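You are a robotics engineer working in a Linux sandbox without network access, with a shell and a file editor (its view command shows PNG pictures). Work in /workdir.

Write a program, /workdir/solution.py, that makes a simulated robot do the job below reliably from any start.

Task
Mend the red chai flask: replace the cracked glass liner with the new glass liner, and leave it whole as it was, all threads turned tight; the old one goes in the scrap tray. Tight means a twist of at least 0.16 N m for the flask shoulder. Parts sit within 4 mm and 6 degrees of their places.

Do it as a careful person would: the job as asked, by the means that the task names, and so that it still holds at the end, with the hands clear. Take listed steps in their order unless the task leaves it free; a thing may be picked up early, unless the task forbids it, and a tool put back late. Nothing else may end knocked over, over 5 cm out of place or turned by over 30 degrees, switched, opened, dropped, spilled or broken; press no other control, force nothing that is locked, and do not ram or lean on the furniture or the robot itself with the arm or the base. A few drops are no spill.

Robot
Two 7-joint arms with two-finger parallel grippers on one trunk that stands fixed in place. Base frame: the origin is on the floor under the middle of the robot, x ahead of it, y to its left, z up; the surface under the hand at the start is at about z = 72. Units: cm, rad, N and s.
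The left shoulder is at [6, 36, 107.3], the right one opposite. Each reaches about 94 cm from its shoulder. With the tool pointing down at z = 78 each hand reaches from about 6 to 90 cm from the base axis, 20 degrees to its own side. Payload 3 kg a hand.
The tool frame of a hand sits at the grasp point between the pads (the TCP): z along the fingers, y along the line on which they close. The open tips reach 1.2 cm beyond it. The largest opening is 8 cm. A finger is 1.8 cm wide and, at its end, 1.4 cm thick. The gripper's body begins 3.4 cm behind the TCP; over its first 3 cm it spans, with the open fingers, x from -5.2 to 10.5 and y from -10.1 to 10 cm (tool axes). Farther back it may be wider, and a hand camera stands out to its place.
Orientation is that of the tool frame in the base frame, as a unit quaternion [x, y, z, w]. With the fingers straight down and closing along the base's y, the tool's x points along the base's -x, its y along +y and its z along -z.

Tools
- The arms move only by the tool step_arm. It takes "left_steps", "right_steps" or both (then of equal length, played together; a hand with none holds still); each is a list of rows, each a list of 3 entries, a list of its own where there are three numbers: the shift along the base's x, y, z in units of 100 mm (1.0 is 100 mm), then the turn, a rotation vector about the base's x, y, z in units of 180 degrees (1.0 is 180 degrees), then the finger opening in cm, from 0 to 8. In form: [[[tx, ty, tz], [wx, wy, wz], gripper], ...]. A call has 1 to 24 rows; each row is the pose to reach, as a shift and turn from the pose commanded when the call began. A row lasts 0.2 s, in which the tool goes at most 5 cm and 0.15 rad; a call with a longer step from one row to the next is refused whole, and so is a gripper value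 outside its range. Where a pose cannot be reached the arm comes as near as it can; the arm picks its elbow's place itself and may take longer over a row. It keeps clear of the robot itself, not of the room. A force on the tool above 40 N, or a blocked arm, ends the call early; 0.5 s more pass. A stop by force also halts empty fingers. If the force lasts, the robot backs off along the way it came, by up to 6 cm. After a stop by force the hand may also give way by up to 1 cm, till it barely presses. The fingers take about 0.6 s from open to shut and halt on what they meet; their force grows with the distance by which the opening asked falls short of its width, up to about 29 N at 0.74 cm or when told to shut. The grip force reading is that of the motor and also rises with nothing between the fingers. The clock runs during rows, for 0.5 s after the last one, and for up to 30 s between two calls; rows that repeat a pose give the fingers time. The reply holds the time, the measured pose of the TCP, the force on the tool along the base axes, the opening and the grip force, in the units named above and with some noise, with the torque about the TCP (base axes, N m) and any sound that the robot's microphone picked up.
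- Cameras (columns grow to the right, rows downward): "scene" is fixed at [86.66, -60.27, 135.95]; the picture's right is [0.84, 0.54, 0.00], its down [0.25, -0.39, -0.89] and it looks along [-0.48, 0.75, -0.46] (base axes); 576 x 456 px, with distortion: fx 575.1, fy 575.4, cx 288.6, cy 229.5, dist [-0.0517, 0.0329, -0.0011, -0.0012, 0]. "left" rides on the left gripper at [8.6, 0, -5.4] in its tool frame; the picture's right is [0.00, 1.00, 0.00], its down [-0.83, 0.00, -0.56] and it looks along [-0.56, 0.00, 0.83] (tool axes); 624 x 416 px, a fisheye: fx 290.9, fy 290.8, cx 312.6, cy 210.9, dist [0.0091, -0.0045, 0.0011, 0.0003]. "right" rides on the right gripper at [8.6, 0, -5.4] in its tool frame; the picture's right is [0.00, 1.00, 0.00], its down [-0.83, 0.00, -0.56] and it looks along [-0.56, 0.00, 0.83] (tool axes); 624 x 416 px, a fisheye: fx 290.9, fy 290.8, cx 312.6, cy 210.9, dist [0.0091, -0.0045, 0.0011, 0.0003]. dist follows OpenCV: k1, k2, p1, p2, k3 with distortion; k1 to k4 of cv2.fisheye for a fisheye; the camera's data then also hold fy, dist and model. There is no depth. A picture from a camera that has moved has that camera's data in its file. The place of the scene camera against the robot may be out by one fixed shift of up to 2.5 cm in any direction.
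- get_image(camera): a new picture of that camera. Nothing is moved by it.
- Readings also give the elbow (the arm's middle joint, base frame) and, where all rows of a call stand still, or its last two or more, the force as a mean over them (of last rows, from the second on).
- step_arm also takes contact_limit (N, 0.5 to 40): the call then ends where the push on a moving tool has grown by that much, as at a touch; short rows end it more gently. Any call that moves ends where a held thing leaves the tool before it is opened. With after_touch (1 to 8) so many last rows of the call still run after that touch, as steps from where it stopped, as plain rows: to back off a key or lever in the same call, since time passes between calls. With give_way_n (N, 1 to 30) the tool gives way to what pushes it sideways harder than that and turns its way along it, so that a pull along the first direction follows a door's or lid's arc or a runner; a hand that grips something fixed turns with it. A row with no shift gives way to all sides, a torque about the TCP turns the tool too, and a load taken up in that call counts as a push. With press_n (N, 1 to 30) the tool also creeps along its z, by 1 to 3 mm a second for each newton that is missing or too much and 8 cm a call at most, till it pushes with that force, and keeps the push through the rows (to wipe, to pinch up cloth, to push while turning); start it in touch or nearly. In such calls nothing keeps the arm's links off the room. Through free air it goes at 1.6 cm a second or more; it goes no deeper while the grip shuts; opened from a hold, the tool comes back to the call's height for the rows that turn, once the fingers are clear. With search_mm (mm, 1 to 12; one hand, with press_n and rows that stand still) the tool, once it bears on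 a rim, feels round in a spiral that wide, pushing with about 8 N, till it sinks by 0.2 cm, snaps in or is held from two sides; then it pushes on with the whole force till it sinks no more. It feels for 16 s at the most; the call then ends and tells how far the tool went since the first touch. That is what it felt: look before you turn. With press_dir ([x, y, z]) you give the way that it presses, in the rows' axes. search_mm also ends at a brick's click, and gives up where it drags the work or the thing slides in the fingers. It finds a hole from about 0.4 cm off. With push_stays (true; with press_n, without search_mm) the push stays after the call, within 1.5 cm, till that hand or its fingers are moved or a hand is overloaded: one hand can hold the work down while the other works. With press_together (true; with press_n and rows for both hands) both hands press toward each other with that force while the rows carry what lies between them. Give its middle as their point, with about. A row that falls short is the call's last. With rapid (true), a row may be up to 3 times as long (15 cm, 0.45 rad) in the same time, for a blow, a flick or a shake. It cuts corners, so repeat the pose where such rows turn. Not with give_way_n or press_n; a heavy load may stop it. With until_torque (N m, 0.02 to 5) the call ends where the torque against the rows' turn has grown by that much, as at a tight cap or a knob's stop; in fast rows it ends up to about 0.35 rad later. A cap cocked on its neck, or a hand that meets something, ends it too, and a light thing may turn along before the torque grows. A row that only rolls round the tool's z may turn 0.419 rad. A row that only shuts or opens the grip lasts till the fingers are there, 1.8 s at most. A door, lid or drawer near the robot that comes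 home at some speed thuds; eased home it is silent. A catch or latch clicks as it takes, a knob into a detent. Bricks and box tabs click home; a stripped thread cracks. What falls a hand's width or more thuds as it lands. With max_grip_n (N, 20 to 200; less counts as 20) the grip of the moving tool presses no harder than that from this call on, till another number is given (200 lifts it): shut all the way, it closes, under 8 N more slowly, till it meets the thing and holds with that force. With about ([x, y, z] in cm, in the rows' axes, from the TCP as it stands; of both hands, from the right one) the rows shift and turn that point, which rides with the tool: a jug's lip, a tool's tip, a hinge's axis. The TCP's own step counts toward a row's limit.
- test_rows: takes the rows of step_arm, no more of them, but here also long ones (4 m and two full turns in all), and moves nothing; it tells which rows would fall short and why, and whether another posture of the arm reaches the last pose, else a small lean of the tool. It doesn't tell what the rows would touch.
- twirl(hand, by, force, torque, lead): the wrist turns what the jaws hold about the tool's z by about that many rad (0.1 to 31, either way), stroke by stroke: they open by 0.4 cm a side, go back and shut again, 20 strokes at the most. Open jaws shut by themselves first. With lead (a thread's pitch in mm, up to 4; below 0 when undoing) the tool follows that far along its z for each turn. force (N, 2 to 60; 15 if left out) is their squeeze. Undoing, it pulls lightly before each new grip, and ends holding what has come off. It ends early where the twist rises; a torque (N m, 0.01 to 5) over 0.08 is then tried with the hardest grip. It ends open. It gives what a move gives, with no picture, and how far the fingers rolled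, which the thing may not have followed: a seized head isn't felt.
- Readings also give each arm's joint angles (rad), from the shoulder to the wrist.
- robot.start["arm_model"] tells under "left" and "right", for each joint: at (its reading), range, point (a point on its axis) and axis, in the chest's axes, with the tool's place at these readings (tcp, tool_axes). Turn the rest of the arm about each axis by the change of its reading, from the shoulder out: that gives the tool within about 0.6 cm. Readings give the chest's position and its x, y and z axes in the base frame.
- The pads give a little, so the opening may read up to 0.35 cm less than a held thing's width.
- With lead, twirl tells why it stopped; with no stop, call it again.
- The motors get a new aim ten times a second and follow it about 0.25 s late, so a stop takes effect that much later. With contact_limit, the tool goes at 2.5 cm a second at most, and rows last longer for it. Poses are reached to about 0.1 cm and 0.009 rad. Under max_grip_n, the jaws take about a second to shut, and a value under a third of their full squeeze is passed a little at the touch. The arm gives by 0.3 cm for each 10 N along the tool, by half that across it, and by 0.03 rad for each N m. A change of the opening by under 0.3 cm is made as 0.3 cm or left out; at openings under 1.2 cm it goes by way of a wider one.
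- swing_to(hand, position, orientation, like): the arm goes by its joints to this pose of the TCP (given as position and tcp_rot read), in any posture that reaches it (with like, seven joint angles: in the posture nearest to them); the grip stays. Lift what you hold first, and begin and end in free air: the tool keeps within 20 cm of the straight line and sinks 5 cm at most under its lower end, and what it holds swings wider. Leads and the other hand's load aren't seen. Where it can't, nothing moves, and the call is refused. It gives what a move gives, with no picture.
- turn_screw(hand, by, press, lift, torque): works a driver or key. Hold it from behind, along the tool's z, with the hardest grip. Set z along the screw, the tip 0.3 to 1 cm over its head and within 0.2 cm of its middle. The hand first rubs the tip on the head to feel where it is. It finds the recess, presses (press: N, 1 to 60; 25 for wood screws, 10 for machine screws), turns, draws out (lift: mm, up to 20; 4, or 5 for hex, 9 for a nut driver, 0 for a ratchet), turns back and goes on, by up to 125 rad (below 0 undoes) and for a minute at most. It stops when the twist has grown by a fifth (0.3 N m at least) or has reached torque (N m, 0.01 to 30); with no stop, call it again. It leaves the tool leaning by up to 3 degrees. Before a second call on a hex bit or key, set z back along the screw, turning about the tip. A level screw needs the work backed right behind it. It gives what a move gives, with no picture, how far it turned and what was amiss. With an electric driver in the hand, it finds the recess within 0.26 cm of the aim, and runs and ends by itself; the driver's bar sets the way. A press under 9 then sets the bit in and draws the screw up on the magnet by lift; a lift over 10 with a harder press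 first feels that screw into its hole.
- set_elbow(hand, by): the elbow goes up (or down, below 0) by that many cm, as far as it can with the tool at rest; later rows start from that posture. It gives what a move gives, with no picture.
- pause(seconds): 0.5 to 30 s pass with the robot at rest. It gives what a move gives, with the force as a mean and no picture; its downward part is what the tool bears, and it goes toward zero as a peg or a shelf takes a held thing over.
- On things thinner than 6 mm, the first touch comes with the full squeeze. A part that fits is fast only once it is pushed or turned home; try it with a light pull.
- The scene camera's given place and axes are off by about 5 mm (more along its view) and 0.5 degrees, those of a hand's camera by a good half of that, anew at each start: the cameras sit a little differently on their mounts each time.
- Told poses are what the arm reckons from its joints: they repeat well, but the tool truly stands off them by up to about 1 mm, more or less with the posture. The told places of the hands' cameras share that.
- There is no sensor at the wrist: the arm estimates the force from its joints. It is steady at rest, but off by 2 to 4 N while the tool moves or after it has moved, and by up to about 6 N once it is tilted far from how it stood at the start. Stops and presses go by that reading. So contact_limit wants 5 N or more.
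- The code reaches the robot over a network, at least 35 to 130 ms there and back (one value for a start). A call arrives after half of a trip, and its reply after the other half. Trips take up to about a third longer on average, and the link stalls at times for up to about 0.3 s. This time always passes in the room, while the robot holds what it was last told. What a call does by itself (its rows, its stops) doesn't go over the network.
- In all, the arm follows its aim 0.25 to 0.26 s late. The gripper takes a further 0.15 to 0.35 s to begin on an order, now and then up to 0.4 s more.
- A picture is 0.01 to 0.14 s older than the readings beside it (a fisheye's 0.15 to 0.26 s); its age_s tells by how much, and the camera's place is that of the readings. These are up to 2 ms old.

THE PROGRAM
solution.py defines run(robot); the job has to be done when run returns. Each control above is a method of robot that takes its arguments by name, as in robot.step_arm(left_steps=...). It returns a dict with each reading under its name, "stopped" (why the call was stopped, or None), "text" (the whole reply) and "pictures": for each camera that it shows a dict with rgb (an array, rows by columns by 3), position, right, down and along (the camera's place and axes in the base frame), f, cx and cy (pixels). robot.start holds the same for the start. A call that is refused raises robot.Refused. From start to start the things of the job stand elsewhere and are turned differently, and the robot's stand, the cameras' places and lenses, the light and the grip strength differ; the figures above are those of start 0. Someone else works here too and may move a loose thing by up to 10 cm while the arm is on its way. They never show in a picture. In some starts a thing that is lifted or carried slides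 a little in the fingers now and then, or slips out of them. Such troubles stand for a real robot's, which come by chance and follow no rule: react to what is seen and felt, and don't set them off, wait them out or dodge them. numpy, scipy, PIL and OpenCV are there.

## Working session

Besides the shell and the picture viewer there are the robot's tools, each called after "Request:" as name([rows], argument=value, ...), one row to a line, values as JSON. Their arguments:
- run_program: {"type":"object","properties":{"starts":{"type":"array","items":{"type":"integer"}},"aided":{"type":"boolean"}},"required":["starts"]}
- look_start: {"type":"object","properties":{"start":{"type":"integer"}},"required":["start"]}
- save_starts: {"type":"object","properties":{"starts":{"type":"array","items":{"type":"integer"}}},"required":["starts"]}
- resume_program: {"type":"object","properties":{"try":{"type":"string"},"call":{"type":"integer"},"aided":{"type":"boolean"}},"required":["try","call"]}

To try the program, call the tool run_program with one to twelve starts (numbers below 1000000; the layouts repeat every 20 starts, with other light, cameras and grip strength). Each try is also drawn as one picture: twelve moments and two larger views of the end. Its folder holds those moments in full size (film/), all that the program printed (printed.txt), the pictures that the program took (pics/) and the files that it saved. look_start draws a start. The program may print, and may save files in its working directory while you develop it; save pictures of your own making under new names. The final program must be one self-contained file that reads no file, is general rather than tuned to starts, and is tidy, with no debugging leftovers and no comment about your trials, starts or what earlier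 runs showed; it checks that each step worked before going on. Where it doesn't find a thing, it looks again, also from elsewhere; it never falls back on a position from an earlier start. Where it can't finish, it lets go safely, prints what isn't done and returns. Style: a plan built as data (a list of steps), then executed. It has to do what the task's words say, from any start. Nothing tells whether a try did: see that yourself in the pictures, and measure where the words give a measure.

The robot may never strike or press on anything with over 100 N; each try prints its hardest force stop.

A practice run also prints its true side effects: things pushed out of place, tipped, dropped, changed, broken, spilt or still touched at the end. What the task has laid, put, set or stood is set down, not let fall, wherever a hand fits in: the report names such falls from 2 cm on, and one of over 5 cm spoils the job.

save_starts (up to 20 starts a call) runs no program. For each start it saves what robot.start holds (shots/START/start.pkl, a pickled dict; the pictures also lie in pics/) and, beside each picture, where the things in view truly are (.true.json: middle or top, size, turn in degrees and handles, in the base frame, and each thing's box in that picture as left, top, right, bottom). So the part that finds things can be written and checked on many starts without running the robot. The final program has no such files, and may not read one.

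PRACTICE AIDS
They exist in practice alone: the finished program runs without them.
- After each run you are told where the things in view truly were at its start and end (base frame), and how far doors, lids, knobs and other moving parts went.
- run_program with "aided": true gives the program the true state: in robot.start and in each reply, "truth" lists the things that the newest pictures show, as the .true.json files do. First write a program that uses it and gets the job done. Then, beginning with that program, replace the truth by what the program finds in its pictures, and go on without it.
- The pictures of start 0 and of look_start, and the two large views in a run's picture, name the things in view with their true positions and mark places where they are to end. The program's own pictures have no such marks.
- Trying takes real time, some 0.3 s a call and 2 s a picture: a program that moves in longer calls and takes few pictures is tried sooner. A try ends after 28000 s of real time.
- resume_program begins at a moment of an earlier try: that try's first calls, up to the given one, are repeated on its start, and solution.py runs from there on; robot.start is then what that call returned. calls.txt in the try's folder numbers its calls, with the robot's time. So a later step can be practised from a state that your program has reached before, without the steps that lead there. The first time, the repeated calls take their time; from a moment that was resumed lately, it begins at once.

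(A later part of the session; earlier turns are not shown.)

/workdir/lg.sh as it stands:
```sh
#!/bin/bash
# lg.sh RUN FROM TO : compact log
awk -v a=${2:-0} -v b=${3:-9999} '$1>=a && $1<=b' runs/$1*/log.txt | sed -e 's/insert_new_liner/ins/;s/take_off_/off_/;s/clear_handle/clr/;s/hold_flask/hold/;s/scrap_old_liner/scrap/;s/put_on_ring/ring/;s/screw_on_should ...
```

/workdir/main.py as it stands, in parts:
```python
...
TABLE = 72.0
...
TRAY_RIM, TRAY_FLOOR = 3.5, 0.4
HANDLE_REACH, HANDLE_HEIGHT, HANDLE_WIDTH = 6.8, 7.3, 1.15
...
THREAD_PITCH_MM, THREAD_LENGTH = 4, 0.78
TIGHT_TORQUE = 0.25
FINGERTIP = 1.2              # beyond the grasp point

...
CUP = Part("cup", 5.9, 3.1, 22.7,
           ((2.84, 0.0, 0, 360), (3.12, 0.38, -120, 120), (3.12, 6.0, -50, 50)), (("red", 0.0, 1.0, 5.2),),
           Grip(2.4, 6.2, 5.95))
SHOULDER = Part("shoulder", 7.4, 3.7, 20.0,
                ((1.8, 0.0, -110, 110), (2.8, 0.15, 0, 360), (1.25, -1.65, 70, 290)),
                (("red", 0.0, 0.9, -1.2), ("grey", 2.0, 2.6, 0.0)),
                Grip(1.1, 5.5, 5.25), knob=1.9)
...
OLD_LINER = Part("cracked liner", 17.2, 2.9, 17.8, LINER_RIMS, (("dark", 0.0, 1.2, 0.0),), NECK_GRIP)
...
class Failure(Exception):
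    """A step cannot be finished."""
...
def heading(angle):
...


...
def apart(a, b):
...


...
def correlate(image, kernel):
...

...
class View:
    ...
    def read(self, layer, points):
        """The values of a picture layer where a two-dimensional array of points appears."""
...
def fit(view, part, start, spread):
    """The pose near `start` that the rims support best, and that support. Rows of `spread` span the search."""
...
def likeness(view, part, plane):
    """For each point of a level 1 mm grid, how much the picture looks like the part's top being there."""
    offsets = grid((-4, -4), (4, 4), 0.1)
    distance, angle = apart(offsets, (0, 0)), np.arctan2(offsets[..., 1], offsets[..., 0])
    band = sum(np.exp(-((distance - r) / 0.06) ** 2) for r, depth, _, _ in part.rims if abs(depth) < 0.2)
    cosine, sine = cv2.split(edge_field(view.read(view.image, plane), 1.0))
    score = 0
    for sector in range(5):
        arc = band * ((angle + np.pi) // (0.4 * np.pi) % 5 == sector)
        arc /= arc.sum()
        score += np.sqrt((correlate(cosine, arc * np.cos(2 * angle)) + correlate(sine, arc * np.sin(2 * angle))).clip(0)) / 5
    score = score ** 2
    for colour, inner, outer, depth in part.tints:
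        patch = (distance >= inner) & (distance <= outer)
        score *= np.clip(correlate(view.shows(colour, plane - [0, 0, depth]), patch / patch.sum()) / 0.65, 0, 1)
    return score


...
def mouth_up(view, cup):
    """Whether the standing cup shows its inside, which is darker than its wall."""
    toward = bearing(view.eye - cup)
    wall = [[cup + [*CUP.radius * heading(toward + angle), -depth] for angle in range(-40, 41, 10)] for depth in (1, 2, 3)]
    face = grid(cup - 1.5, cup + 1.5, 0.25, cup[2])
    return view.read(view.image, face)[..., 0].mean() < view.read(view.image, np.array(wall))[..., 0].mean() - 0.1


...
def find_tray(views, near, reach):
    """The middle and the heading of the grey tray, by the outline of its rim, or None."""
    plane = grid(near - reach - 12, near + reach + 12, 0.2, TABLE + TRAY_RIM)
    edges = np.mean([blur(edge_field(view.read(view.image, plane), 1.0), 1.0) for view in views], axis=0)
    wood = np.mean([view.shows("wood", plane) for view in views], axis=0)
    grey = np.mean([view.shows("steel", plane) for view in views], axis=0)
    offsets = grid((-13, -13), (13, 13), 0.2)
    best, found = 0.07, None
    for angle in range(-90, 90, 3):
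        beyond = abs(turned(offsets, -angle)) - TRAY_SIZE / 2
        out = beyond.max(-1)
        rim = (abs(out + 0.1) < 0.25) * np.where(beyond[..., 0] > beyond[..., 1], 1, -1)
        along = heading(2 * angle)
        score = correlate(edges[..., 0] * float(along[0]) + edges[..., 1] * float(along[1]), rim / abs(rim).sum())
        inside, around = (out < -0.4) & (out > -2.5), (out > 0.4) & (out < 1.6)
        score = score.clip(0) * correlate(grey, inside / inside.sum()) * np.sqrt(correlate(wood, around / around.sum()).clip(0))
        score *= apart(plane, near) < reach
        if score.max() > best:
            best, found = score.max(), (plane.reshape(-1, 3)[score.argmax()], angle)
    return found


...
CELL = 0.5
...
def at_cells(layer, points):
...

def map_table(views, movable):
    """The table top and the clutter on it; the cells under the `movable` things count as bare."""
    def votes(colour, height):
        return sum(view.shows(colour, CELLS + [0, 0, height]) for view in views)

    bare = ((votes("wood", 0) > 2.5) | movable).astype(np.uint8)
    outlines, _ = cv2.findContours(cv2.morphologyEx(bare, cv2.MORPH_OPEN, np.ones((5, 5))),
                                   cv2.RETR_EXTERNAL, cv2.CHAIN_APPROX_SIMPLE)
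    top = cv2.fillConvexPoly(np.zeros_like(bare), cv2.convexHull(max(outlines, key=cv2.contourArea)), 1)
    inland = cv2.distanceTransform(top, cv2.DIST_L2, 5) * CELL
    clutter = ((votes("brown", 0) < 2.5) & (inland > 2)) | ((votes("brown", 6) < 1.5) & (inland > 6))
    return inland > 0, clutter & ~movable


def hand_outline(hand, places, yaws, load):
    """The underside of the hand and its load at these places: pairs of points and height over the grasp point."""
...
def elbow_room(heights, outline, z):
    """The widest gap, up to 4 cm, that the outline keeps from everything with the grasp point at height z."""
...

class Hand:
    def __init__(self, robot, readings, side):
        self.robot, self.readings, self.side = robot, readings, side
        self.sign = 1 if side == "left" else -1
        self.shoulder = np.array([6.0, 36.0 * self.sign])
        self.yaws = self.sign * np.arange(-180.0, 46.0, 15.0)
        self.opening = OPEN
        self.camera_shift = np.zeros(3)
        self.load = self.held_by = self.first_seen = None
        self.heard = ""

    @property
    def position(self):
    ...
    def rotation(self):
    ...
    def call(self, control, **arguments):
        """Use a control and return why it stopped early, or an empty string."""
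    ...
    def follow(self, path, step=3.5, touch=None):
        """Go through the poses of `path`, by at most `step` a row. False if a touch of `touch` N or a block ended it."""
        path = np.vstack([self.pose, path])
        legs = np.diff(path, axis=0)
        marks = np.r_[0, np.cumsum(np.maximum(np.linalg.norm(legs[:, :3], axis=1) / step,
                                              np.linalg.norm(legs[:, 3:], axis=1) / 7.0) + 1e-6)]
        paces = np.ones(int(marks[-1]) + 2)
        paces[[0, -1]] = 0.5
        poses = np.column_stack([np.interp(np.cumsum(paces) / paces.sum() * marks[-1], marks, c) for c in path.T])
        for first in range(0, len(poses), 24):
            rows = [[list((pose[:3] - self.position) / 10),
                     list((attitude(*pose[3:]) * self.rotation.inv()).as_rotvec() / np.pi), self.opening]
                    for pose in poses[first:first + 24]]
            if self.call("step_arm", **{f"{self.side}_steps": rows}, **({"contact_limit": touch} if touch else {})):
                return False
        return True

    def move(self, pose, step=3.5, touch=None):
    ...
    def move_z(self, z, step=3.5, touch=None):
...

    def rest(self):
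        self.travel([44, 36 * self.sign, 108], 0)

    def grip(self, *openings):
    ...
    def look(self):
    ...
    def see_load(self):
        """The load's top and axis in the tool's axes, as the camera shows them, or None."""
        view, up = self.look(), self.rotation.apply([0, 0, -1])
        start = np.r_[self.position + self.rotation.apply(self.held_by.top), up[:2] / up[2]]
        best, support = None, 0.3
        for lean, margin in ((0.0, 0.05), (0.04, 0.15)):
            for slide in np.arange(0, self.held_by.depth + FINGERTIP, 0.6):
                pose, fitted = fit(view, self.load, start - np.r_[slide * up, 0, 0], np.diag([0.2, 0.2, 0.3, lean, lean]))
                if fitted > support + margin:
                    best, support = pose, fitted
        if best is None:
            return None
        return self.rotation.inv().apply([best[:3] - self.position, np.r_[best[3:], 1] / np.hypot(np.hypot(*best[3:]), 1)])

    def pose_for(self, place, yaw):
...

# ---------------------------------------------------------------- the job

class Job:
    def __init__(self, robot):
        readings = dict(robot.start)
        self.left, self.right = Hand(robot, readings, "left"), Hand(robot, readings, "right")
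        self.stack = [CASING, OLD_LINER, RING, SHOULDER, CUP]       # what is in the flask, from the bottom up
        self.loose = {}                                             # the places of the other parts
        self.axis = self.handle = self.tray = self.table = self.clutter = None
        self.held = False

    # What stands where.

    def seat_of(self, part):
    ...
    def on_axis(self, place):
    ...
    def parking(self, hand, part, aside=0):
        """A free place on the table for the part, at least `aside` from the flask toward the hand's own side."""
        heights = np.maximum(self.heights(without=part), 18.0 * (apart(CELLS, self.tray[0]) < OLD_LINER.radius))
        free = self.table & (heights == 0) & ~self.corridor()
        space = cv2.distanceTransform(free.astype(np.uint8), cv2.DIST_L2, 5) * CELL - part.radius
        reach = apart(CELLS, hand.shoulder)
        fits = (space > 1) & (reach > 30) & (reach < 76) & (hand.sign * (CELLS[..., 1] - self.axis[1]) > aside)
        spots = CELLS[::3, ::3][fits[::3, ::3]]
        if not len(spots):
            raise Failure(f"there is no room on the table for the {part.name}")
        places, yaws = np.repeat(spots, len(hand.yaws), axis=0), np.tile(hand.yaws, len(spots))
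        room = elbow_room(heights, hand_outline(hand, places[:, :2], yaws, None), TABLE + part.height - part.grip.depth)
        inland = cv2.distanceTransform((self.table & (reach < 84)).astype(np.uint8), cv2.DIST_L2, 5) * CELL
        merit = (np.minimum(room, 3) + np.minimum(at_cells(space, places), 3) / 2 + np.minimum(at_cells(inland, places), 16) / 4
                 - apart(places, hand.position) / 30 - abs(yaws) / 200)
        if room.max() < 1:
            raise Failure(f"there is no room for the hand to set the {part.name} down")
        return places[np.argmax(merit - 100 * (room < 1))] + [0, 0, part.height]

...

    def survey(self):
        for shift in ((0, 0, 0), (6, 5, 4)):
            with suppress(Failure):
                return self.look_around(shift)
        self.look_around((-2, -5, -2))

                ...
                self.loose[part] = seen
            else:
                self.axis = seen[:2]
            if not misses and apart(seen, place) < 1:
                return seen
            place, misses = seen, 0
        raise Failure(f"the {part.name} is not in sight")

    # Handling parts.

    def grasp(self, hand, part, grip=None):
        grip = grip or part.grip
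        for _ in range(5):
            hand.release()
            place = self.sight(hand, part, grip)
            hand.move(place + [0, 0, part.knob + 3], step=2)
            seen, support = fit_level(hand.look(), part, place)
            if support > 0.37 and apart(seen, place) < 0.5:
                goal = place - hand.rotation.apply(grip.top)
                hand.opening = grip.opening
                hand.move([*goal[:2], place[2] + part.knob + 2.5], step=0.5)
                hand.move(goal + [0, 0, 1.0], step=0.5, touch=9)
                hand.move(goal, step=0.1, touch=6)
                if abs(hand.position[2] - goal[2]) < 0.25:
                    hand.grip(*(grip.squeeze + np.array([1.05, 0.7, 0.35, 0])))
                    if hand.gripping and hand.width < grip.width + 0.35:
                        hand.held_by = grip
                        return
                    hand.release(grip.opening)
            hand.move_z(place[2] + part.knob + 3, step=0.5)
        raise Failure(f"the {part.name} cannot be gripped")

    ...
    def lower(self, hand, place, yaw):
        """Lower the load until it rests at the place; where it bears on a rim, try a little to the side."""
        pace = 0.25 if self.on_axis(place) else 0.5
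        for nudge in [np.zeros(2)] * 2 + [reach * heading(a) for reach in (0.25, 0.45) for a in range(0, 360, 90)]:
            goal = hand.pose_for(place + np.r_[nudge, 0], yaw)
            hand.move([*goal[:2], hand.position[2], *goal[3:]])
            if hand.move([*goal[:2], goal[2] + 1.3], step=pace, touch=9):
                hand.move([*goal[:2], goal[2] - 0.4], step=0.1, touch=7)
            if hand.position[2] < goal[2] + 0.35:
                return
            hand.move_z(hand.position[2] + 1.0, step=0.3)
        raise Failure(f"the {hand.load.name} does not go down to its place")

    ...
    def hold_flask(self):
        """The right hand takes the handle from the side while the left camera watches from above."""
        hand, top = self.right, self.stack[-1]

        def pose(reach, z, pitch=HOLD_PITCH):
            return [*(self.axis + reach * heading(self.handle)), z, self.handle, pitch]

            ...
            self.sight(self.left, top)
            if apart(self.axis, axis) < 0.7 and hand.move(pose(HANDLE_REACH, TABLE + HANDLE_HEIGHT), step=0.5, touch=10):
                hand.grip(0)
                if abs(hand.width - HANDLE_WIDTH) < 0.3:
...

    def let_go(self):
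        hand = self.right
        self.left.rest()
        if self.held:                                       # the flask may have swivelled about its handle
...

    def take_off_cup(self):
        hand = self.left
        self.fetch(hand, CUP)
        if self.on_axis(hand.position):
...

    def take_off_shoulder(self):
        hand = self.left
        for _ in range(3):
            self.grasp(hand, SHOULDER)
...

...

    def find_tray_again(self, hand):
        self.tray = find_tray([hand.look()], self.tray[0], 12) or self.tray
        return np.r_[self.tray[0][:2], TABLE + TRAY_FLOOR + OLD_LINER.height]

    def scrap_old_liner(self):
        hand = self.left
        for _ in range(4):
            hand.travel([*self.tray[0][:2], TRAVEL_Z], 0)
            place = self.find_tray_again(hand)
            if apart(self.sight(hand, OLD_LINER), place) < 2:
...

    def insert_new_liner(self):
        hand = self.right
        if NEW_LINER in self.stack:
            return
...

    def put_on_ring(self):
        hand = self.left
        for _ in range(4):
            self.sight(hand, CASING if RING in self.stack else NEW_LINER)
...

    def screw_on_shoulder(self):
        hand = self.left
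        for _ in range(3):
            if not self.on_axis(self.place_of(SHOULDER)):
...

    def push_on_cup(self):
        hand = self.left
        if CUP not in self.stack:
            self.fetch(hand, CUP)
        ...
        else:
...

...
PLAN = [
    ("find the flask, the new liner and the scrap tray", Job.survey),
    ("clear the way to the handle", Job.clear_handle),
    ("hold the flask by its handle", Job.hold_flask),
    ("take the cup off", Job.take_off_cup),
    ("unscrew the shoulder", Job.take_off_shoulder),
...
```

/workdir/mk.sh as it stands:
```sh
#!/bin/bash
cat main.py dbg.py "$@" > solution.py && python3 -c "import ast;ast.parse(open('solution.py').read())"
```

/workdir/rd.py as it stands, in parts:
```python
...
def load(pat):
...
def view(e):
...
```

```bash
cd /workdir && python3 - <<'EOF'
s=open('main.py').read()
s=s.replace('''    def rest(self):
''','''    def feel_way(self):
        """Press the load lightly on the rim that it bears on, and circle until it sinks."""
        self.call("step_arm", **{f"{self.side}_steps": [[[0, 0, 0], [0, 0, 0], self.opening]] * 2}, press_n=7, search_mm=4)

    def rest(self):
''')
s=s.replace('''                hand.move([*goal[:2], goal[2] - 0.4], step=0.1, touch=7)
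            if hand.position[2] < goal[2] + 0.35:
''','''                hand.move([*goal[:2], goal[2] - 0.4], step=0.1, touch=7)
            if hand.load is SHOULDER and self.on_axis(place) and 0.35 < hand.position[2] - goal[2] < 1:
                hand.feel_way()
            if hand.position[2] < goal[2] + 0.35:
''')
open('main.py','w').write(s)
EOF
grep -H '===== screw' runs/034_start65/log.txt runs/040_start76/log.txt runs/040_start73/log.txt
n=$(grep '===== screw' runs/034_start65/log.txt | awk '{print $1}')
cat > x.py <<EOF
_RESUME=('/workdir/runs/034_start65', $n)
PLAN[:] = PLAN[:12]
EOF
./mk.sh x.py; head -5 runs/034_start65/calls.txt; sed -n "$((n-1)),$((n+2))p" runs/034_start65/calls.txt | cut -c1-150
```

```text
runs/034_start65/log.txt:296  539.9 ===== screw the shoulder on tight
runs/040_start76/log.txt:302  566.3 ===== screw the shoulder on tight
runs/040_start73/log.txt:277  552.2 ===== screw the shoulder on tight
1 2.4 s step_arm
2 2.6 s get_image
3 6.2 s step_arm
4 6.2 s get_image
5 9.7 s step_arm
295 540.0 s get_image
296 540.2 s get_image
297 541.7 s step_arm
298 541.7 s get_image
```

Request:
resume_program(try="034_start65", call=296, aided=true)

```text
start 65: the program ran to its end; ended at 703 s after 62 calls; force stops 1, the hardest at 48 N; side effects: cf casing is still touched; picture: runs/041_start65/film.png
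truly, at the start (base frame, cm): new glass liner middle [35.1, -12.4, 80.6], turned -49.0 degrees; flask shoulder middle [44.5, 3.0, 88.3], turned -90.0 degrees; red flask cup middle [44.5, 3.0, 91.8], turned -90.0 degrees; scrap top [38.7, 16.1, 72.4], turned -85.0 degrees; flask casing middle [44.5, 1.0, 79.0], turned -90.0 degrees; kitchen scale tare button middle [58.9, -26.0, 73.9], slid to -0.0 (shut 0.0, open 0.2)
truly, at the end (base frame, cm): flask stopper middle [44.2, 2.9, 92.3], turned -88.0 degrees; flask shoulder middle [44.2, 2.9, 88.3], turned -89.0 degrees; red flask cup middle [73.1, 15.5, 74.9], turned -178.0 degrees; cracked glass liner middle [39.2, 15.9, 81.0], turned -90.0 degrees; flask casing middle [44.3, 0.9, 79.0], turned -88.0 degrees; ladle middle [71.0, 5.0, 76.4], turned 180.0 degrees; scrap tray middle [38.7, 16.1, 73.7], turned -85.0 degrees; serving spoon middle [71.0, -5.0, 73.1], turned 180.0 degrees; kitchen scale tare button middle [58.9, -26.0, 73.9], slid to -0.0 (shut 0.0, open 0.2); kitchen scale middle [67.5, -20.5, 72.9], turned -90.0 degrees; groundnut bowl middle [62.5, -40.0, 75.4], turned 180.0 degrees; pestle middle [82.5, -22.0, 73.9], turned -85.0 degrees
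truly, parts that move: kitchen scale tare button slides from 0 (shut) to 2 (open) mm: -0 at the start, -0 to -0 on the way, -0 at the end
The flask is mended.
```

```bash
cd /workdir && ./lg.sh 041_start65 330 350 330
```

```text
330 583.9 attempt/screw/put/carry l [49.70 8.48 99.33] w 5.48 17.7 F [-0 -1 -1] 
331 585.8 attempt/screw/put/carry l [44.30 2.91 99.24] w 5.48 17.4 F [-1 -1 -1] 
332 585.8 T flask stopper [58.1, 17.1, 79.6] -> [44.3, 2.9, 100.6] yaw -89.0 tilt 0
332 585.8 T flask shoulder [58.1, 17.1, 75.7] -> [44.3, 2.9, 96.6] yaw -89.0 tilt 0
333 587.8 attempt/screw/put/lower l [44.27 2.89 99.26] w 5.48 17.6 F [-0 -2 -0] 
334 593.1 attempt/screw/put/lower l [44.34 2.97 93.61] w 5.48 17.5 F [-1 -1 -2] L9 
335 594.3 attempt/screw/put/lower l [44.30 2.97 92.96] w 5.48 17.8 F [-1 -0 -1] L9 
336 597.4 attempt/screw/put/lower l [44.31 2.93 92.17] w 5.48 17.4 F [-1 -1 0] L7 STOP r13 touch
337 614.6 attempt/screw/put/lower l [43.89 2.88 91.81] w 5.48 17.7 F [-0 0 8] {'press_n': 7, 'search_mm': 4} ['the left tool went since the first touch: [-0.45, -0.09, -0.33]']
338 616.4 attempt/screw/put l [43.89 2.88 91.81] w 7.98 0.0 F [-1 0 1] 
339 619.4 attempt/screw/put l [43.84 2.95 96.90] w 7.98 0.0 F [-2 1 -1] 
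340 620.5 attempt/screw/put/sight l [44.26 2.99 101.06] w 7.98 0.0 F [-0 -1 -4] 
341 620.5 T new glass liner [44.3, 3.0, 81.2] -> [43.8, 3.0, 81.2] yaw -60.0 tilt 0
341 620.5 T flask stopper [44.3, 2.9, 100.6] -> [43.8, 2.9, 93.2] yaw -87.0 tilt 7
341 620.5 T flask shoulder [44.3, 2.9, 96.6] -> [43.9, 2.9, 89.1] yaw -89.0 tilt 0
341 620.5 T flask casing [44.4, 1.0, 79.0] -> [44.1, 0.9, 79.0] yaw -86.0 tilt 0
341 620.5 locate shoulder [43.75 2.95 92.78] err [-0.15 0.05 -0.12] sup 0.75
342 621.8 attempt/screw/sight l [43.81 2.93 101.10] w 7.98 0.0 F [0 -1 -2] 
343 621.8 locate shoulder [43.81 2.93 92.78] err [-0.09 0.03 -0.02] sup 0.76
345 621.8 locate shoulder [43.81 2.93 92.78] err [-0.09 0.03 -0.02] sup 0.78
346 623.8 attempt/screw/grasp l [43.78 2.95 97.59] w 7.98 0.0 F [-1 -0 -1] 
348 625.0 attempt/screw/grasp l [43.82 2.95 97.28] w 7.98 0.2 F [1 -1 -0] 
349 627.8 attempt/screw/grasp l [43.77 2.97 92.62] w 7.98 0.1 F [-1 -1 -1] L9 
350 630.6 attempt/screw/grasp l [43.85 2.85 91.71] w 7.98 0.0 F [-0 0 0] L6 
```

```bash
cd /workdir && cat > t21.py <<'EOF'
import glob,re,numpy as np
def vec(l): return np.array([float(x) for x in re.search(r'\[([-\d. ]+)\]',l).group(1).split()])
R=[]
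for d in sorted(glob.glob('runs/03[0349]*')+glob.glob('runs/04[02-9]*')+glob.glob('runs/05*')):
    try: L=open(d+'/log.txt').read().split('\n')
    except: continue
    a=[i for i,l in enumerate(L) if '===== screw' in l]
    if not a: continue
    L=L[a[0]:]
    low=[i for i,l in enumerate(L) if 'screw_on_shoulder/put/lower' in l and "limit': 7" in l]
    if not low: continue
    C=[vec(l) for l in L[:low[0]] if 'locate casing' in l and 'None err' not in l][-1]
    S=[vec(l) for l in L[low[-1]:] if 'locate shoulder' in l and 'None err' not in l][:3]
    if len(S)<3: continue
    T=vec(L[low[-1]]);T0=vec(L[low[0]])
    R.append(np.r_[(S[2]-C)[:2],(T-C)[:2]])
    print(d[5:],len(low),'C',C[:2],'S-C',np.round(S[2]-C,2)[:2],'T-C',np.round(T-C,2)[:2],'T0-C',np.round(T0-C,2)[:2],'z',T0[2],T[2])
R=np.array(R);print(R.mean(0),R.std(0))
EOF
python3 t21.py
```

```text
033_start47 1 C [59.26  2.93] S-C [-0.04 -0.03] T-C [ 0.   -0.02] T0-C [ 0.   -0.02] z 91.66 91.66
034_start59 1 C [44.26  7.93] S-C [-0.11 -0.02] T-C [0.02 0.01] T0-C [0.02 0.01] z 91.7 91.7
034_start60 1 C [59.27  2.92] S-C [-0.01  0.  ] T-C [0.   0.02] T0-C [0.   0.02] z 91.66 91.66
034_start61 1 C [49.37  3.02] S-C [ 0.03 -0.04] T-C [-0.01 -0.06] T0-C [-0.01 -0.06] z 91.7 91.7
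034_start62 1 C [59.33 12.9 ] S-C [-0.11  0.01] T-C [-0.03  0.01] T0-C [-0.03  0.01] z 91.7 91.7
034_start63 1 C [59.37  8.07] S-C [-0.07 -0.05] T-C [ 0.02 -0.03] T0-C [ 0.02 -0.03] z 91.78 91.78
034_start64 1 C [49.57  3.01] S-C [ 0.03 -0.08] T-C [ 0.04 -0.02] T0-C [ 0.04 -0.02] z 91.69 91.69
034_start65 6 C [44.19  3.05] S-C [-0.11 -0.19] T-C [ 0.06 -0.21] T0-C [-0.06 -0.02] z 92.25 91.84
034_start66 1 C [44.56  2.78] S-C [ 0.   -0.08] T-C [0.03 0.03] T0-C [0.03 0.03] z 91.94 91.94
034_start67 1 C [59.4   2.99] S-C [-0.01 -0.02] T-C [ 0.   -0.02] T0-C [ 0.   -0.02] z 91.8 91.8
034_start68 1 C [52.53  7.45] S-C [ 0.01 -0.01] T-C [0.02 0.02] T0-C [0.02 0.02] z 91.76 91.76
034_start69 1 C [59.28  2.98] S-C [-0.08  0.01] T-C [ 0.03 -0.04] T0-C [ 0.03 -0.04] z 91.74 91.74
034_start70 1 C [44.53  2.97] S-C [-0.08  0.  ] T-C [-0.01 -0.04] T0-C [-0.01 -0.04] z 91.76 91.76
039_start71 1 C [49.58  2.99] S-C [-0.02 -0.02] T-C [ 0.01 -0.03] T0-C [ 0.01 -0.03] z 91.72 91.72
040_start72 1 C [54.58  8.04] S-C [ 0.01 -0.03] T-C [-0.03 -0.05] T0-C [-0.03 -0.05] z 91.77 91.77
040_start73 6 C [49.44  3.31] S-C [ 0.02 -0.2 ] T-C [-0.12 -0.25] T0-C [ 0.02 -0.05] z 92.28 91.68
040_start74 1 C [54.55  3.09] S-C [-0.08 -0.04] T-C [ 0.01 -0.03] T0-C [ 0.01 -0.03] z 91.79 91.79
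040_start75 3 C [54.64 13.04] S-C [ 0.18 -0.03] T-C [ 0.19 -0.02] T0-C [-0.01  0.02] z 92.15 91.73
040_start76 6 C [44.24  3.01] S-C [-0.05 -0.16] T-C [-0.01 -0.2 ] T0-C [-0.03 -0.08] z 92.17 91.87
040_start77 1 C [44.64 13.02] S-C [ 0.   -0.04] T-C [ 0.03 -0.02] T0-C [ 0.03 -0.02] z 91.79 91.79
040_start78 1 C [54.58  2.97] S-C [ 0.03 -0.03] T-C [-0.04 -0.03] T0-C [-0.04 -0.03] z 91.68 91.68
040_start79 1 C [44.39  7.98] S-C [-0.07 -0.01] T-C [0.05 0.02] T0-C [0.05 0.02] z 91.7 91.7
040_start80 1 C [59.66  3.  ] S-C [-0.08  0.02] T-C [0.01 0.02] T0-C [0.01 0.02] z 91.69 91.69
040_start81 1 C [49.35  3.01] S-C [-0.01  0.01] T-C [ 0.01 -0.01] T0-C [ 0.01 -0.01] z 91.66 91.66
040_start82 1 C [59.67 12.95] S-C [-0.07  0.  ] T-C [ 0.   -0.04] T0-C [ 0.   -0.04] z 91.75 91.75
040_start83 2 C [59.65  7.97] S-C [-0.01 -0.06] T-C [-0.02 -0.08] T0-C [-0.01 -0.07] z 92.12 91.75
[-0.02692308 -0.04192308  0.01       -0.04115385] [0.0615048  0.05731285 0.04961389 0.07023734]
```

```bash
cd /workdir && cp tmp/main_040.py main.py && python3 - <<'EOF'
s=open('main.py').read()
old='for nudge in [np.zeros(2)] * 2 + [reach * heading(a) for reach in (0.25, 0.45) for a in range(0, 360, 90)]:'
assert old in s
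s=s.replace(old,'for nudge in NUDGES:')
old='''# ---------------------------------------------------------------- the job
'''
s=s.replace(old,old+'''
NUDGES = [np.zeros(2)] * 2 + [reach * heading(angle) for reach in (0.22, 0.42) for angle in (-90, 30, 150, -30, -150, 90)]

''')
open('main.py','w').write(s)
EOF
cat > x.py <<EOF
_RESUME=('/workdir/runs/034_start65', 296)
_lower = Job.lower
_once = []
def _lower2(self, hand, place, yaw):
    if hand.load in (SHOULDER, CUP) and self.on_axis(place) and hand.load.name not in _once:
        _once.append(hand.load.name)
        keep = NUDGES[:]
        NUDGES[:] = [np.array([0.6, 0.0])]
        try:
            return _lower(self, hand, place, yaw)
        finally:
            NUDGES[:] = keep
    return _lower(self, hand, place, yaw)
Job.lower = _lower2
EOF
./mk.sh x.py
```

```text
(no output)
```

Request:
resume_program(try="034_start65", call=296, aided=true)

```text
start 65: the program ran to its end; ended at 954 s after 230 calls; force stops 0; side effects: none; picture: runs/042_start65/film.png
truly, at the start (base frame, cm): new glass liner middle [35.1, -12.4, 80.6], turned -49.0 degrees; flask shoulder middle [44.5, 3.0, 88.3], turned -90.0 degrees; red flask cup middle [44.5, 3.0, 91.8], turned -90.0 degrees; scrap top [38.7, 16.1, 72.4], turned -85.0 degrees; flask casing middle [44.5, 1.0, 79.0], turned -90.0 degrees; kitchen scale tare button middle [58.9, -26.0, 73.9], slid to -0.0 (shut 0.0, open 0.2)
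truly, at the end (base frame, cm): flask shoulder middle [44.3, 3.0, 88.3], turned -104.0 degrees; red flask cup middle [44.3, 3.0, 91.8], turned -86.0 degrees; cracked glass liner middle [39.2, 15.9, 81.0], turned -90.0 degrees; scrap top [38.7, 16.1, 72.4], turned -85.0 degrees; groundnut bowl middle [62.5, -40.0, 75.4], turned 180.0 degrees; kitchen scale tare button middle [58.9, -26.0, 73.9], slid to -0.0 (shut 0.0, open 0.2); scrap tray middle [38.7, 16.1, 73.7], turned -85.0 degrees; milk jug middle [61.5, -56.5, 77.0], turned -80.0 degrees; kitchen scale middle [67.5, -20.5, 72.9], turned -90.0 degrees
truly, parts that move: kitchen scale tare button slides from 0 (shut) to 2 (open) mm: -0 at the start, -0 to -0 on the way, -0 at the end
Trying again, as the shoulder does not go down to its place.
Trying again, as the cup does not go down to its place.
The flask is mended.
```

```bash
cd /workdir && ./lg.sh 042_start65 296 999 150 | grep -E ' T |L7|twirl|=====|snap' | sed 's/attempt\///' | head -70
```

```text
296 0.0 ===== screw the shoulder on tight
332 586.0 T flask stopper [58.1, 17.1, 79.6] -> [44.2, 3.1, 100.7] yaw -89.0 tilt 0
332 586.0 T flask shoulder [58.1, 17.1, 75.7] -> [44.2, 3.1, 96.7] yaw -89.0 tilt 0
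336 597.0 screw/put/_lower2/lower l [44.82 2.99 92.38] w 5.48 17.3 F [-3 -0 1] L7 STOP r10 touch
360 624.9 T flask stopper [44.2, 3.1, 100.7] -> [58.1, 17.0, 82.4] yaw 179.0 tilt 0
360 624.9 T flask shoulder [44.2, 3.1, 96.7] -> [58.1, 17.0, 78.5] yaw 179.0 tilt 0
363 632.2 put/_lower2/lower l [57.99 17.00 78.37] w 5.48 17.8 F [-1 -2 1] L7 STOP r17 touch
367 637.7 T flask stopper [58.1, 17.0, 82.4] -> [58.0, 17.1, 79.6] yaw 179.0 tilt 0
367 637.7 T flask shoulder [58.1, 17.0, 78.5] -> [58.0, 17.1, 75.7] yaw 179.0 tilt 0
367 637.7 ===== screw the shoulder on tight
405 689.0 T flask stopper [58.0, 17.1, 79.6] -> [44.2, 2.9, 100.6] yaw -89.0 tilt 0
405 689.0 T flask shoulder [58.0, 17.1, 75.7] -> [44.2, 3.0, 96.7] yaw -89.0 tilt 0
409 700.9 screw/put/_lower2/lower l [44.31 2.93 91.92] w 5.48 17.5 F [-1 -1 -1] L7 STOP r15 touch
413 706.4 T flask stopper [44.2, 2.9, 100.6] -> [44.4, 2.9, 93.1] yaw -90.0 tilt 0
413 706.4 T flask shoulder [44.2, 3.0, 96.7] -> [44.4, 3.0, 89.1] yaw -90.0 tilt 0
423 767.6 screw l twirl [44.29 2.90 90.99] w 6.97 0.0 F [1 -0 -1] {'by': 20, 'force': 20, 'lead': 4, 'torque': 0.25} STOP the twist at the wri
424 779.7 screw l twirl [44.31 2.91 90.99] w 6.97 0.0 F [-3 -1 -2] {'by': 8, 'force': 20, 'lead': 4, 'torque': 0.25} STOP the twist at the wri
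428 787.0 T flask stopper [44.4, 2.9, 93.1] -> [44.4, 3.0, 92.3] yaw -104.0 tilt 0
428 787.0 T flask shoulder [44.4, 3.0, 89.1] -> [44.4, 3.0, 88.3] yaw -104.0 tilt 0
429 787.0 ===== push the cup on
452 822.6 T red flask cup [73.1, 15.5, 74.9] -> [44.2, 3.0, 100.9] yaw -87.0 tilt 1
469 852.2 T red flask cup [44.2, 3.0, 100.9] -> [73.0, 15.6, 79.0] yaw -179.0 tilt 3
472 860.7 put/_lower2/lower l [73.06 15.56 75.52] w 6.19 16.9 F [-1 0 -1] L7 STOP r18 touch
476 866.2 T red flask cup [73.0, 15.6, 79.0] -> [73.1, 15.6, 74.9] yaw -179.0 tilt 0
476 866.2 ===== push the cup on
497 896.5 T red flask cup [73.1, 15.6, 74.9] -> [44.3, 3.0, 101.0] yaw -87.0 tilt 0
501 910.2 cup/put/_lower2/lower l [44.26 2.99 92.41] w 6.19 17.4 F [-2 1 0] L7 STOP r16 touch
505 915.3 T red flask cup [44.3, 3.0, 101.0] -> [44.3, 3.0, 91.9] yaw -86.0 tilt 0
511 926.0 ===== let go of the flask
516 938.8 ===== check the work and take the hands away
```

```bash
cd /workdir && cat > t22.py <<'EOF'
from rd import *
import sys
from multiprocessing import Pool
def one(d):
    P=load(d[5:]); st=pickle.load(open(d+'/states.pkl','rb'))
    out=[]
    for e in P:
        if e['tag'].endswith('find_tray_again'):
            tray=[s['d']['tray'] for s in st if s['d']['tray'] is not None][0]
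            f=find_tray([view(e)],tray[0],12)
            out.append(('L' if e['load'] else 'e')+(':--' if f is None else ':%.1f/%d'%(apart(f[0],tray[0]),(f[1]-tray[1]+90)%180-90)))
    return d[5:],out
with Pool(4) as p:
    for r in p.map(one,sorted(glob.glob('runs/034*')+glob.glob('runs/040*'))): print(*r)
EOF
nproc; python3 t22.py; awk 'length>120{print FILENAME": "FNR": "length}' main.py; python3 -m pyflakes main.py 2>&1 | head
```

```text
2
034_start59 ['e:0.6/0', 'L:0.4/0', 'e:0.4/0', 'e:0.6/0']
034_start60 ['e:0.2/0', 'L:0.6/0', 'e:0.6/0', 'e:0.8/0']
034_start61 ['e:0.6/-3', 'L:0.6/-3', 'e:0.6/-3', 'e:0.6/-3']
034_start62 ['e:0.6/-3', 'L:1.0/-3', 'e:1.0/-3', 'e:1.2/-3']
034_start63 ['e:0.2/0', 'L:0.2/0', 'e:1.0/0', 'e:0.4/0']
034_start64 ['e:0.3/0', 'L:0.4/0', 'e:0.4/0', 'e:0.4/0']
034_start65 ['e:0.3/-3', 'L:0.4/-3', 'e:0.6/-3', 'e:0.6/-3']
034_start66 ['e:0.2/0', 'L:0.4/0', 'e:0.6/0', 'e:0.6/0']
034_start67 ['e:0.2/0', 'L:0.6/0', 'e:0.8/0', 'e:0.8/0']
034_start68 ['e:0.4/0', 'L:0.6/0', 'e:0.6/0', 'e:0.6/0']
034_start69 ['e:0.2/0', 'L:0.4/0', 'e:0.3/0', 'e:0.2/0']
034_start70 ['e:0.3/0', 'L:0.2/0', 'e:0.3/0', 'e:0.4/0']
040_start72 ['e:0.4/0', 'L:1.1/-3', 'e:1.1/0', 'e:0.6/0']
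040_start73 ['e:0.4/0', 'L:0.9/0', 'e:1.1/0', 'e:0.8/0']
040_start74 ['e:0.3/0', 'L:0.2/0', 'e:0.2/0', 'e:0.3/0']
040_start75 ['e:0.4/-3', 'L:0.7/-3', 'e:0.9/-3', 'e:1.1/-3']
040_start76 ['e:0.4/0', 'L:0.7/0', 'e:0.6/0', 'e:0.3/0']
040_start77 ['e:0.2/0', 'L:0.2/-3', 'e:0.6/0', 'e:0.2/0']
040_start78 ['e:0.2/0', 'L:0.0/0', 'e:0.4/0', 'e:0.0/0']
040_start79 ['e:0.7/0', 'L:1.0/0', 'e:0.4/0', 'e:0.4/0']
040_start80 ['e:0.0/0', 'L:1.2/0', 'e:0.2/-3', 'e:0.2/0']
040_start81 ['e:0.4/-3', 'L:0.4/0', 'e:0.6/-3', 'e:0.6/-3']
040_start82 ['e:0.2/-3', 'L:0.8/-3', 'e:0.8/-3', 'e:0.8/-3']
040_start83 ['e:0.0/0', 'L:0.2/0', 'e:0.8/0', 'e:0.4/0']
main.py: 233: 125
main.py: 254: 123
main.py: 304: 128
main.py: 424: 121
main.py: 488: 122
main.py: 493: 123
main.py: 509: 122
main.py: 574: 128
main.py: 799: 121
python3.13: No module named pyflakes
```

```bash
cd /workdir && python3 - <<'EOF'
s=open('main.py').read()
def rep(a,b,n=1):
    global s
    assert s.count(a)==n,(a,s.count(a))
    s=s.replace(a,b)
rep('''    def find_tray_again(self, hand):
        self.tray = find_tray([hand.look()], self.tray[0], 12) or self.tray
        return np.r_[self.tray[0][:2], TABLE + TRAY_FLOOR + OLD_LINER.height]

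''','')
rep('''    # Handling parts.
''','''    def sight_tray(self, hand):
        """The place for a liner in the tray's middle, as seen from where the hand is or else from higher up."""
        for _ in range(4):
            if tray := find_tray([hand.look()], self.tray[0], 12):
                self.tray = tray
                return np.r_[tray[0][:2], TABLE + TRAY_FLOOR + OLD_LINER.height]
            hand.move_z(hand.position[2] + 3, step=1.2)
        raise Failure("the scrap tray is not in sight")

    # Handling parts.
''')
rep('self.find_tray_again(hand)','self.sight_tray(hand)',2)
rep('FINGERTIP = 1.2              # beyond','FINGERTIP = 1.2             # beyond')
rep('TIGHT_TORQUE = 0.25\n','TIGHT_TORQUE = 0.25         # N m, well over the 0.16 that counts as tight\n')
rep('''        score += np.sqrt((correlate(cosine, arc * np.cos(2 * angle)) + correlate(sine, arc * np.sin(2 * angle))).clip(0)) / 5
''','''        agreement = correlate(cosine, arc * np.cos(2 * angle)) + correlate(sine, arc * np.sin(2 * angle))
        score += np.sqrt(agreement.clip(0)) / 5
''')
rep('''    wall = [[cup + [*CUP.radius * heading(toward + angle), -depth] for angle in range(-40, 41, 10)] for depth in (1, 2, 3)]
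''','''    wall = [[cup + [*CUP.radius * heading(toward + angle), -depth] for angle in range(-40, 41, 10)]
            for depth in (1, 2, 3)]
''')
rep('''        score = score.clip(0) * correlate(grey, inside / inside.sum()) * np.sqrt(correlate(wood, around / around.sum()).clip(0))
        score *= apart(plane, near) < reach
''','''        score = score.clip(0) * correlate(grey, inside / inside.sum())
        score *= np.sqrt(correlate(wood, around / around.sum()).clip(0)) * (apart(plane, near) < reach)
''')
rep('''        """Go through the poses of `path`, by at most `step` a row. False if a touch of `touch` N or a block ended it."""''',
    '''        """Go through the poses of `path` by at most `step` a row. False if a `touch` or a block ended it."""''')
rep('''                pose, fitted = fit(view, self.load, start - np.r_[slide * up, 0, 0], np.diag([0.2, 0.2, 0.3, lean, lean]))
''','''                spread = np.diag([0.2, 0.2, 0.3, lean, lean])
                pose, fitted = fit(view, self.load, start - np.r_[slide * up, 0, 0], spread)
''')
rep('''        return self.rotation.inv().apply([best[:3] - self.position, np.r_[best[3:], 1] / np.hypot(np.hypot(*best[3:]), 1)])
''','''        axis = np.r_[best[3:], 1]
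        return self.rotation.inv().apply([best[:3] - self.position, axis / np.linalg.norm(axis)])
''')
rep('''NUDGES = [np.zeros(2)] * 2 + [reach * heading(angle) for reach in (0.22, 0.42) for angle in (-90, 30, 150, -30, -150, 90)]

''','''NUDGES = [reach * heading(angle) for reach in (0.22, 0.42) for angle in (-90, 30, 150, -30, -150, 90)]

''')
rep('for nudge in NUDGES:','for nudge in [np.zeros(2)] * 2 + NUDGES:')
rep('''        room = elbow_room(heights, hand_outline(hand, places[:, :2], yaws, None), TABLE + part.height - part.grip.depth)
        inland = cv2.distanceTransform((self.table & (reach < 84)).astype(np.uint8), cv2.DIST_L2, 5) * CELL
        merit = (np.minimum(room, 3) + np.minimum(at_cells(space, places), 3) / 2 + np.minimum(at_cells(inland, places), 16) / 4
                 - apart(places, hand.position) / 30 - abs(yaws) / 200)
''','''        room = elbow_room(heights, hand_outline(hand, places[:, :2], yaws, None), TABLE + part.height - part.grip.depth)
        inland = distance_to_edge(self.table & (reach < 84))
        merit = (np.minimum(room, 3) + np.minimum(at_cells(space, places), 3) / 2
                 + np.minimum(at_cells(inland, places), 16) / 4 - apart(places, hand.position) / 30 - abs(yaws) / 200)
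''')
rep('''        space = cv2.distanceTransform(free.astype(np.uint8), cv2.DIST_L2, 5) * CELL - part.radius
''','''        space = distance_to_edge(free) - part.radius
''')
rep('''    inland = cv2.distanceTransform(top, cv2.DIST_L2, 5) * CELL
''','''    inland = distance_to_edge(top)
''')
rep('''def map_table(views, movable):''','''def distance_to_edge(cells):
    return cv2.distanceTransform(cells.astype(np.uint8), cv2.DIST_L2, 5) * CELL


def map_table(views, movable):''')
rep('''            if apart(self.axis, axis) < 0.7 and hand.move(pose(HANDLE_REACH, TABLE + HANDLE_HEIGHT), step=0.5, touch=10):
''','''            unmoved = apart(self.axis, axis) < 0.7
            if unmoved and hand.move(pose(HANDLE_REACH, TABLE + HANDLE_HEIGHT), step=0.5, touch=10):
''')
# docstrings
rep('''    def survey(self):
''','''    def survey(self):
        """Find everything; where something is not seen, look again from other places."""
''')
rep('''    def grasp(self, hand, part, grip=None):
''','''    def grasp(self, hand, part, grip=None):
        """Grip the part from above, having seen from close by that it is still there."""
''')
rep('''    def let_go(self):
''','''    def let_go(self):
        """The right hand leaves the handle the way it came."""
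''')
rep('''    def take_off_cup(self):
''','''    def take_off_cup(self):
        """The cup is a snap fit, so it takes the full grip to pull it off."""
''')
rep('''    def take_off_shoulder(self):
''','''    def take_off_shoulder(self):
        """Unscrew the shoulder until it lifts freely; its stopper comes along."""
''')
rep('''    def scrap_old_liner(self):
''','''    def scrap_old_liner(self):
        """Done only when the cracked liner is seen standing in the tray."""
''')
rep('''    def insert_new_liner(self):
''','''    def insert_new_liner(self):
        """The casing stands free meanwhile, so it is seen once more just before the liner goes in."""
''')
rep('''    def put_on_ring(self):
''','''    def put_on_ring(self):
        """Done only when the ring is seen lying flat round the liner's neck."""
''')
rep('''    def screw_on_shoulder(self):
''','''    def screw_on_shoulder(self):
        """Done only when the twist has risen and the shoulder is seen to have gone down its thread."""
''')
rep('''    def push_on_cup(self):
''','''    def push_on_cup(self):
        """Stand the cup on the shoulder and press it with the fingertips until it is heard to snap."""
''')
rep('''class Hand:
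''','''class Hand:
    """One arm with its gripper and its camera."""

''')
rep('''class Job:
''','''class Job:
    """What is known of the table and the flask, and the steps that change it."""

''')
open('main.py','w').write(s)
EOF
awk 'length>120{print FILENAME": "FNR": "length": "$0}' main.py; grep -n -B3 -A5 '^NUDGES' main.py; python3 - <<'EOF'
import ast,re
s=open('/workdir/main.py').read(); t=ast.parse(s)
names=[n.name for n in ast.walk(t) if isinstance(n,(ast.FunctionDef,ast.ClassDef))]+[x.id for n in t.body if isinstance(n,ast.Assign) for tt in n.targets for x in ast.walk(tt) if isinstance(x,ast.Name)]
print('unused:',[n for n in names if len(re.findall(r'\b'+n+r'\b',s))<2])
EOF
```

```text
516-
517-# ---------------------------------------------------------------- the job
518-
519:NUDGES = [reach * heading(angle) for reach in (0.22, 0.42) for angle in (-90, 30, 150, -30, -150, 90)]
520-
521-
522-class Job:
523-    """What is known of the table and the flask, and the steps that change it."""
524-
unused: ['run']
```

```bash
cd /workdir && cp main.py solution.py && cp main.py tmp/main_043.py && python3 -c "import solution; print(len(solution.PLAN))" && grep -nE 'open\(|pickle|print\(|truth' solution.py
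```

```text
15
980:                print(f"Trying again, as {trouble}.")
1027:            print(f"Stopped, as {trouble}. Not done: " + "; ".join(name for name, _ in PLAN[index:]) + ".")
1029:    print("The flask is mended.")
```

Request:
run_program(starts=[84])

```text
start 84: the program ran to its end; ended at 661 s after 363 calls; force stops 0; side effects: none; picture: runs/043_start84/film.png
truly, at the start (base frame, cm): new glass liner middle [50.5, -22.6, 80.6], turned -39.0 degrees; flask shoulder middle [49.5, 3.0, 88.3], turned -90.0 degrees; red flask cup middle [49.5, 3.0, 91.8], turned -90.0 degrees; scrap top [56.2, 21.9, 72.4], turned -90.0 degrees; scrap tray middle [56.2, 21.9, 73.7], turned -90.0 degrees; flask casing middle [49.5, 1.0, 79.0], turned -90.0 degrees
truly, at the end (base frame, cm): new glass liner middle [49.4, 3.0, 81.2], turned -40.0 degrees; seal ring middle [49.4, 3.1, 89.5], turned -104.0 degrees; flask stopper middle [70.2, 16.2, 80.0], turned -179.0 degrees; flask shoulder middle [70.6, 16.3, 75.7], turned 172.0 degrees; red flask cup middle [40.0, 17.0, 74.9], turned -105.0 degrees; cracked glass liner middle [56.5, 22.1, 81.0], turned -89.0 degrees; scrap top [56.2, 21.9, 72.4], turned -90.0 degrees; scrap tray middle [56.2, 21.9, 73.7], turned -90.0 degrees; kitchen scale tare button middle [63.9, -26.0, 73.9], slid to -0.0 (shut 0.0, open 0.2); groundnut bowl middle [67.5, -40.0, 75.4], turned 180.0 degrees; milk jug middle [66.5, -56.5, 77.0], turned -80.0 degrees
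truly, parts that move: kitchen scale tare button slides from 0 (shut) to 2 (open) mm: -0 at the start, -0 to -0 on the way, -0 at the end
Trying again, as the cup slipped out of the fingers.
Trying again, as the shoulder slipped out of the fingers.
Stopped, as the shoulder cannot be gripped. Not done: screw the shoulder on tight; push the cup on; let go of the flask; check the work and take the hands away.
```

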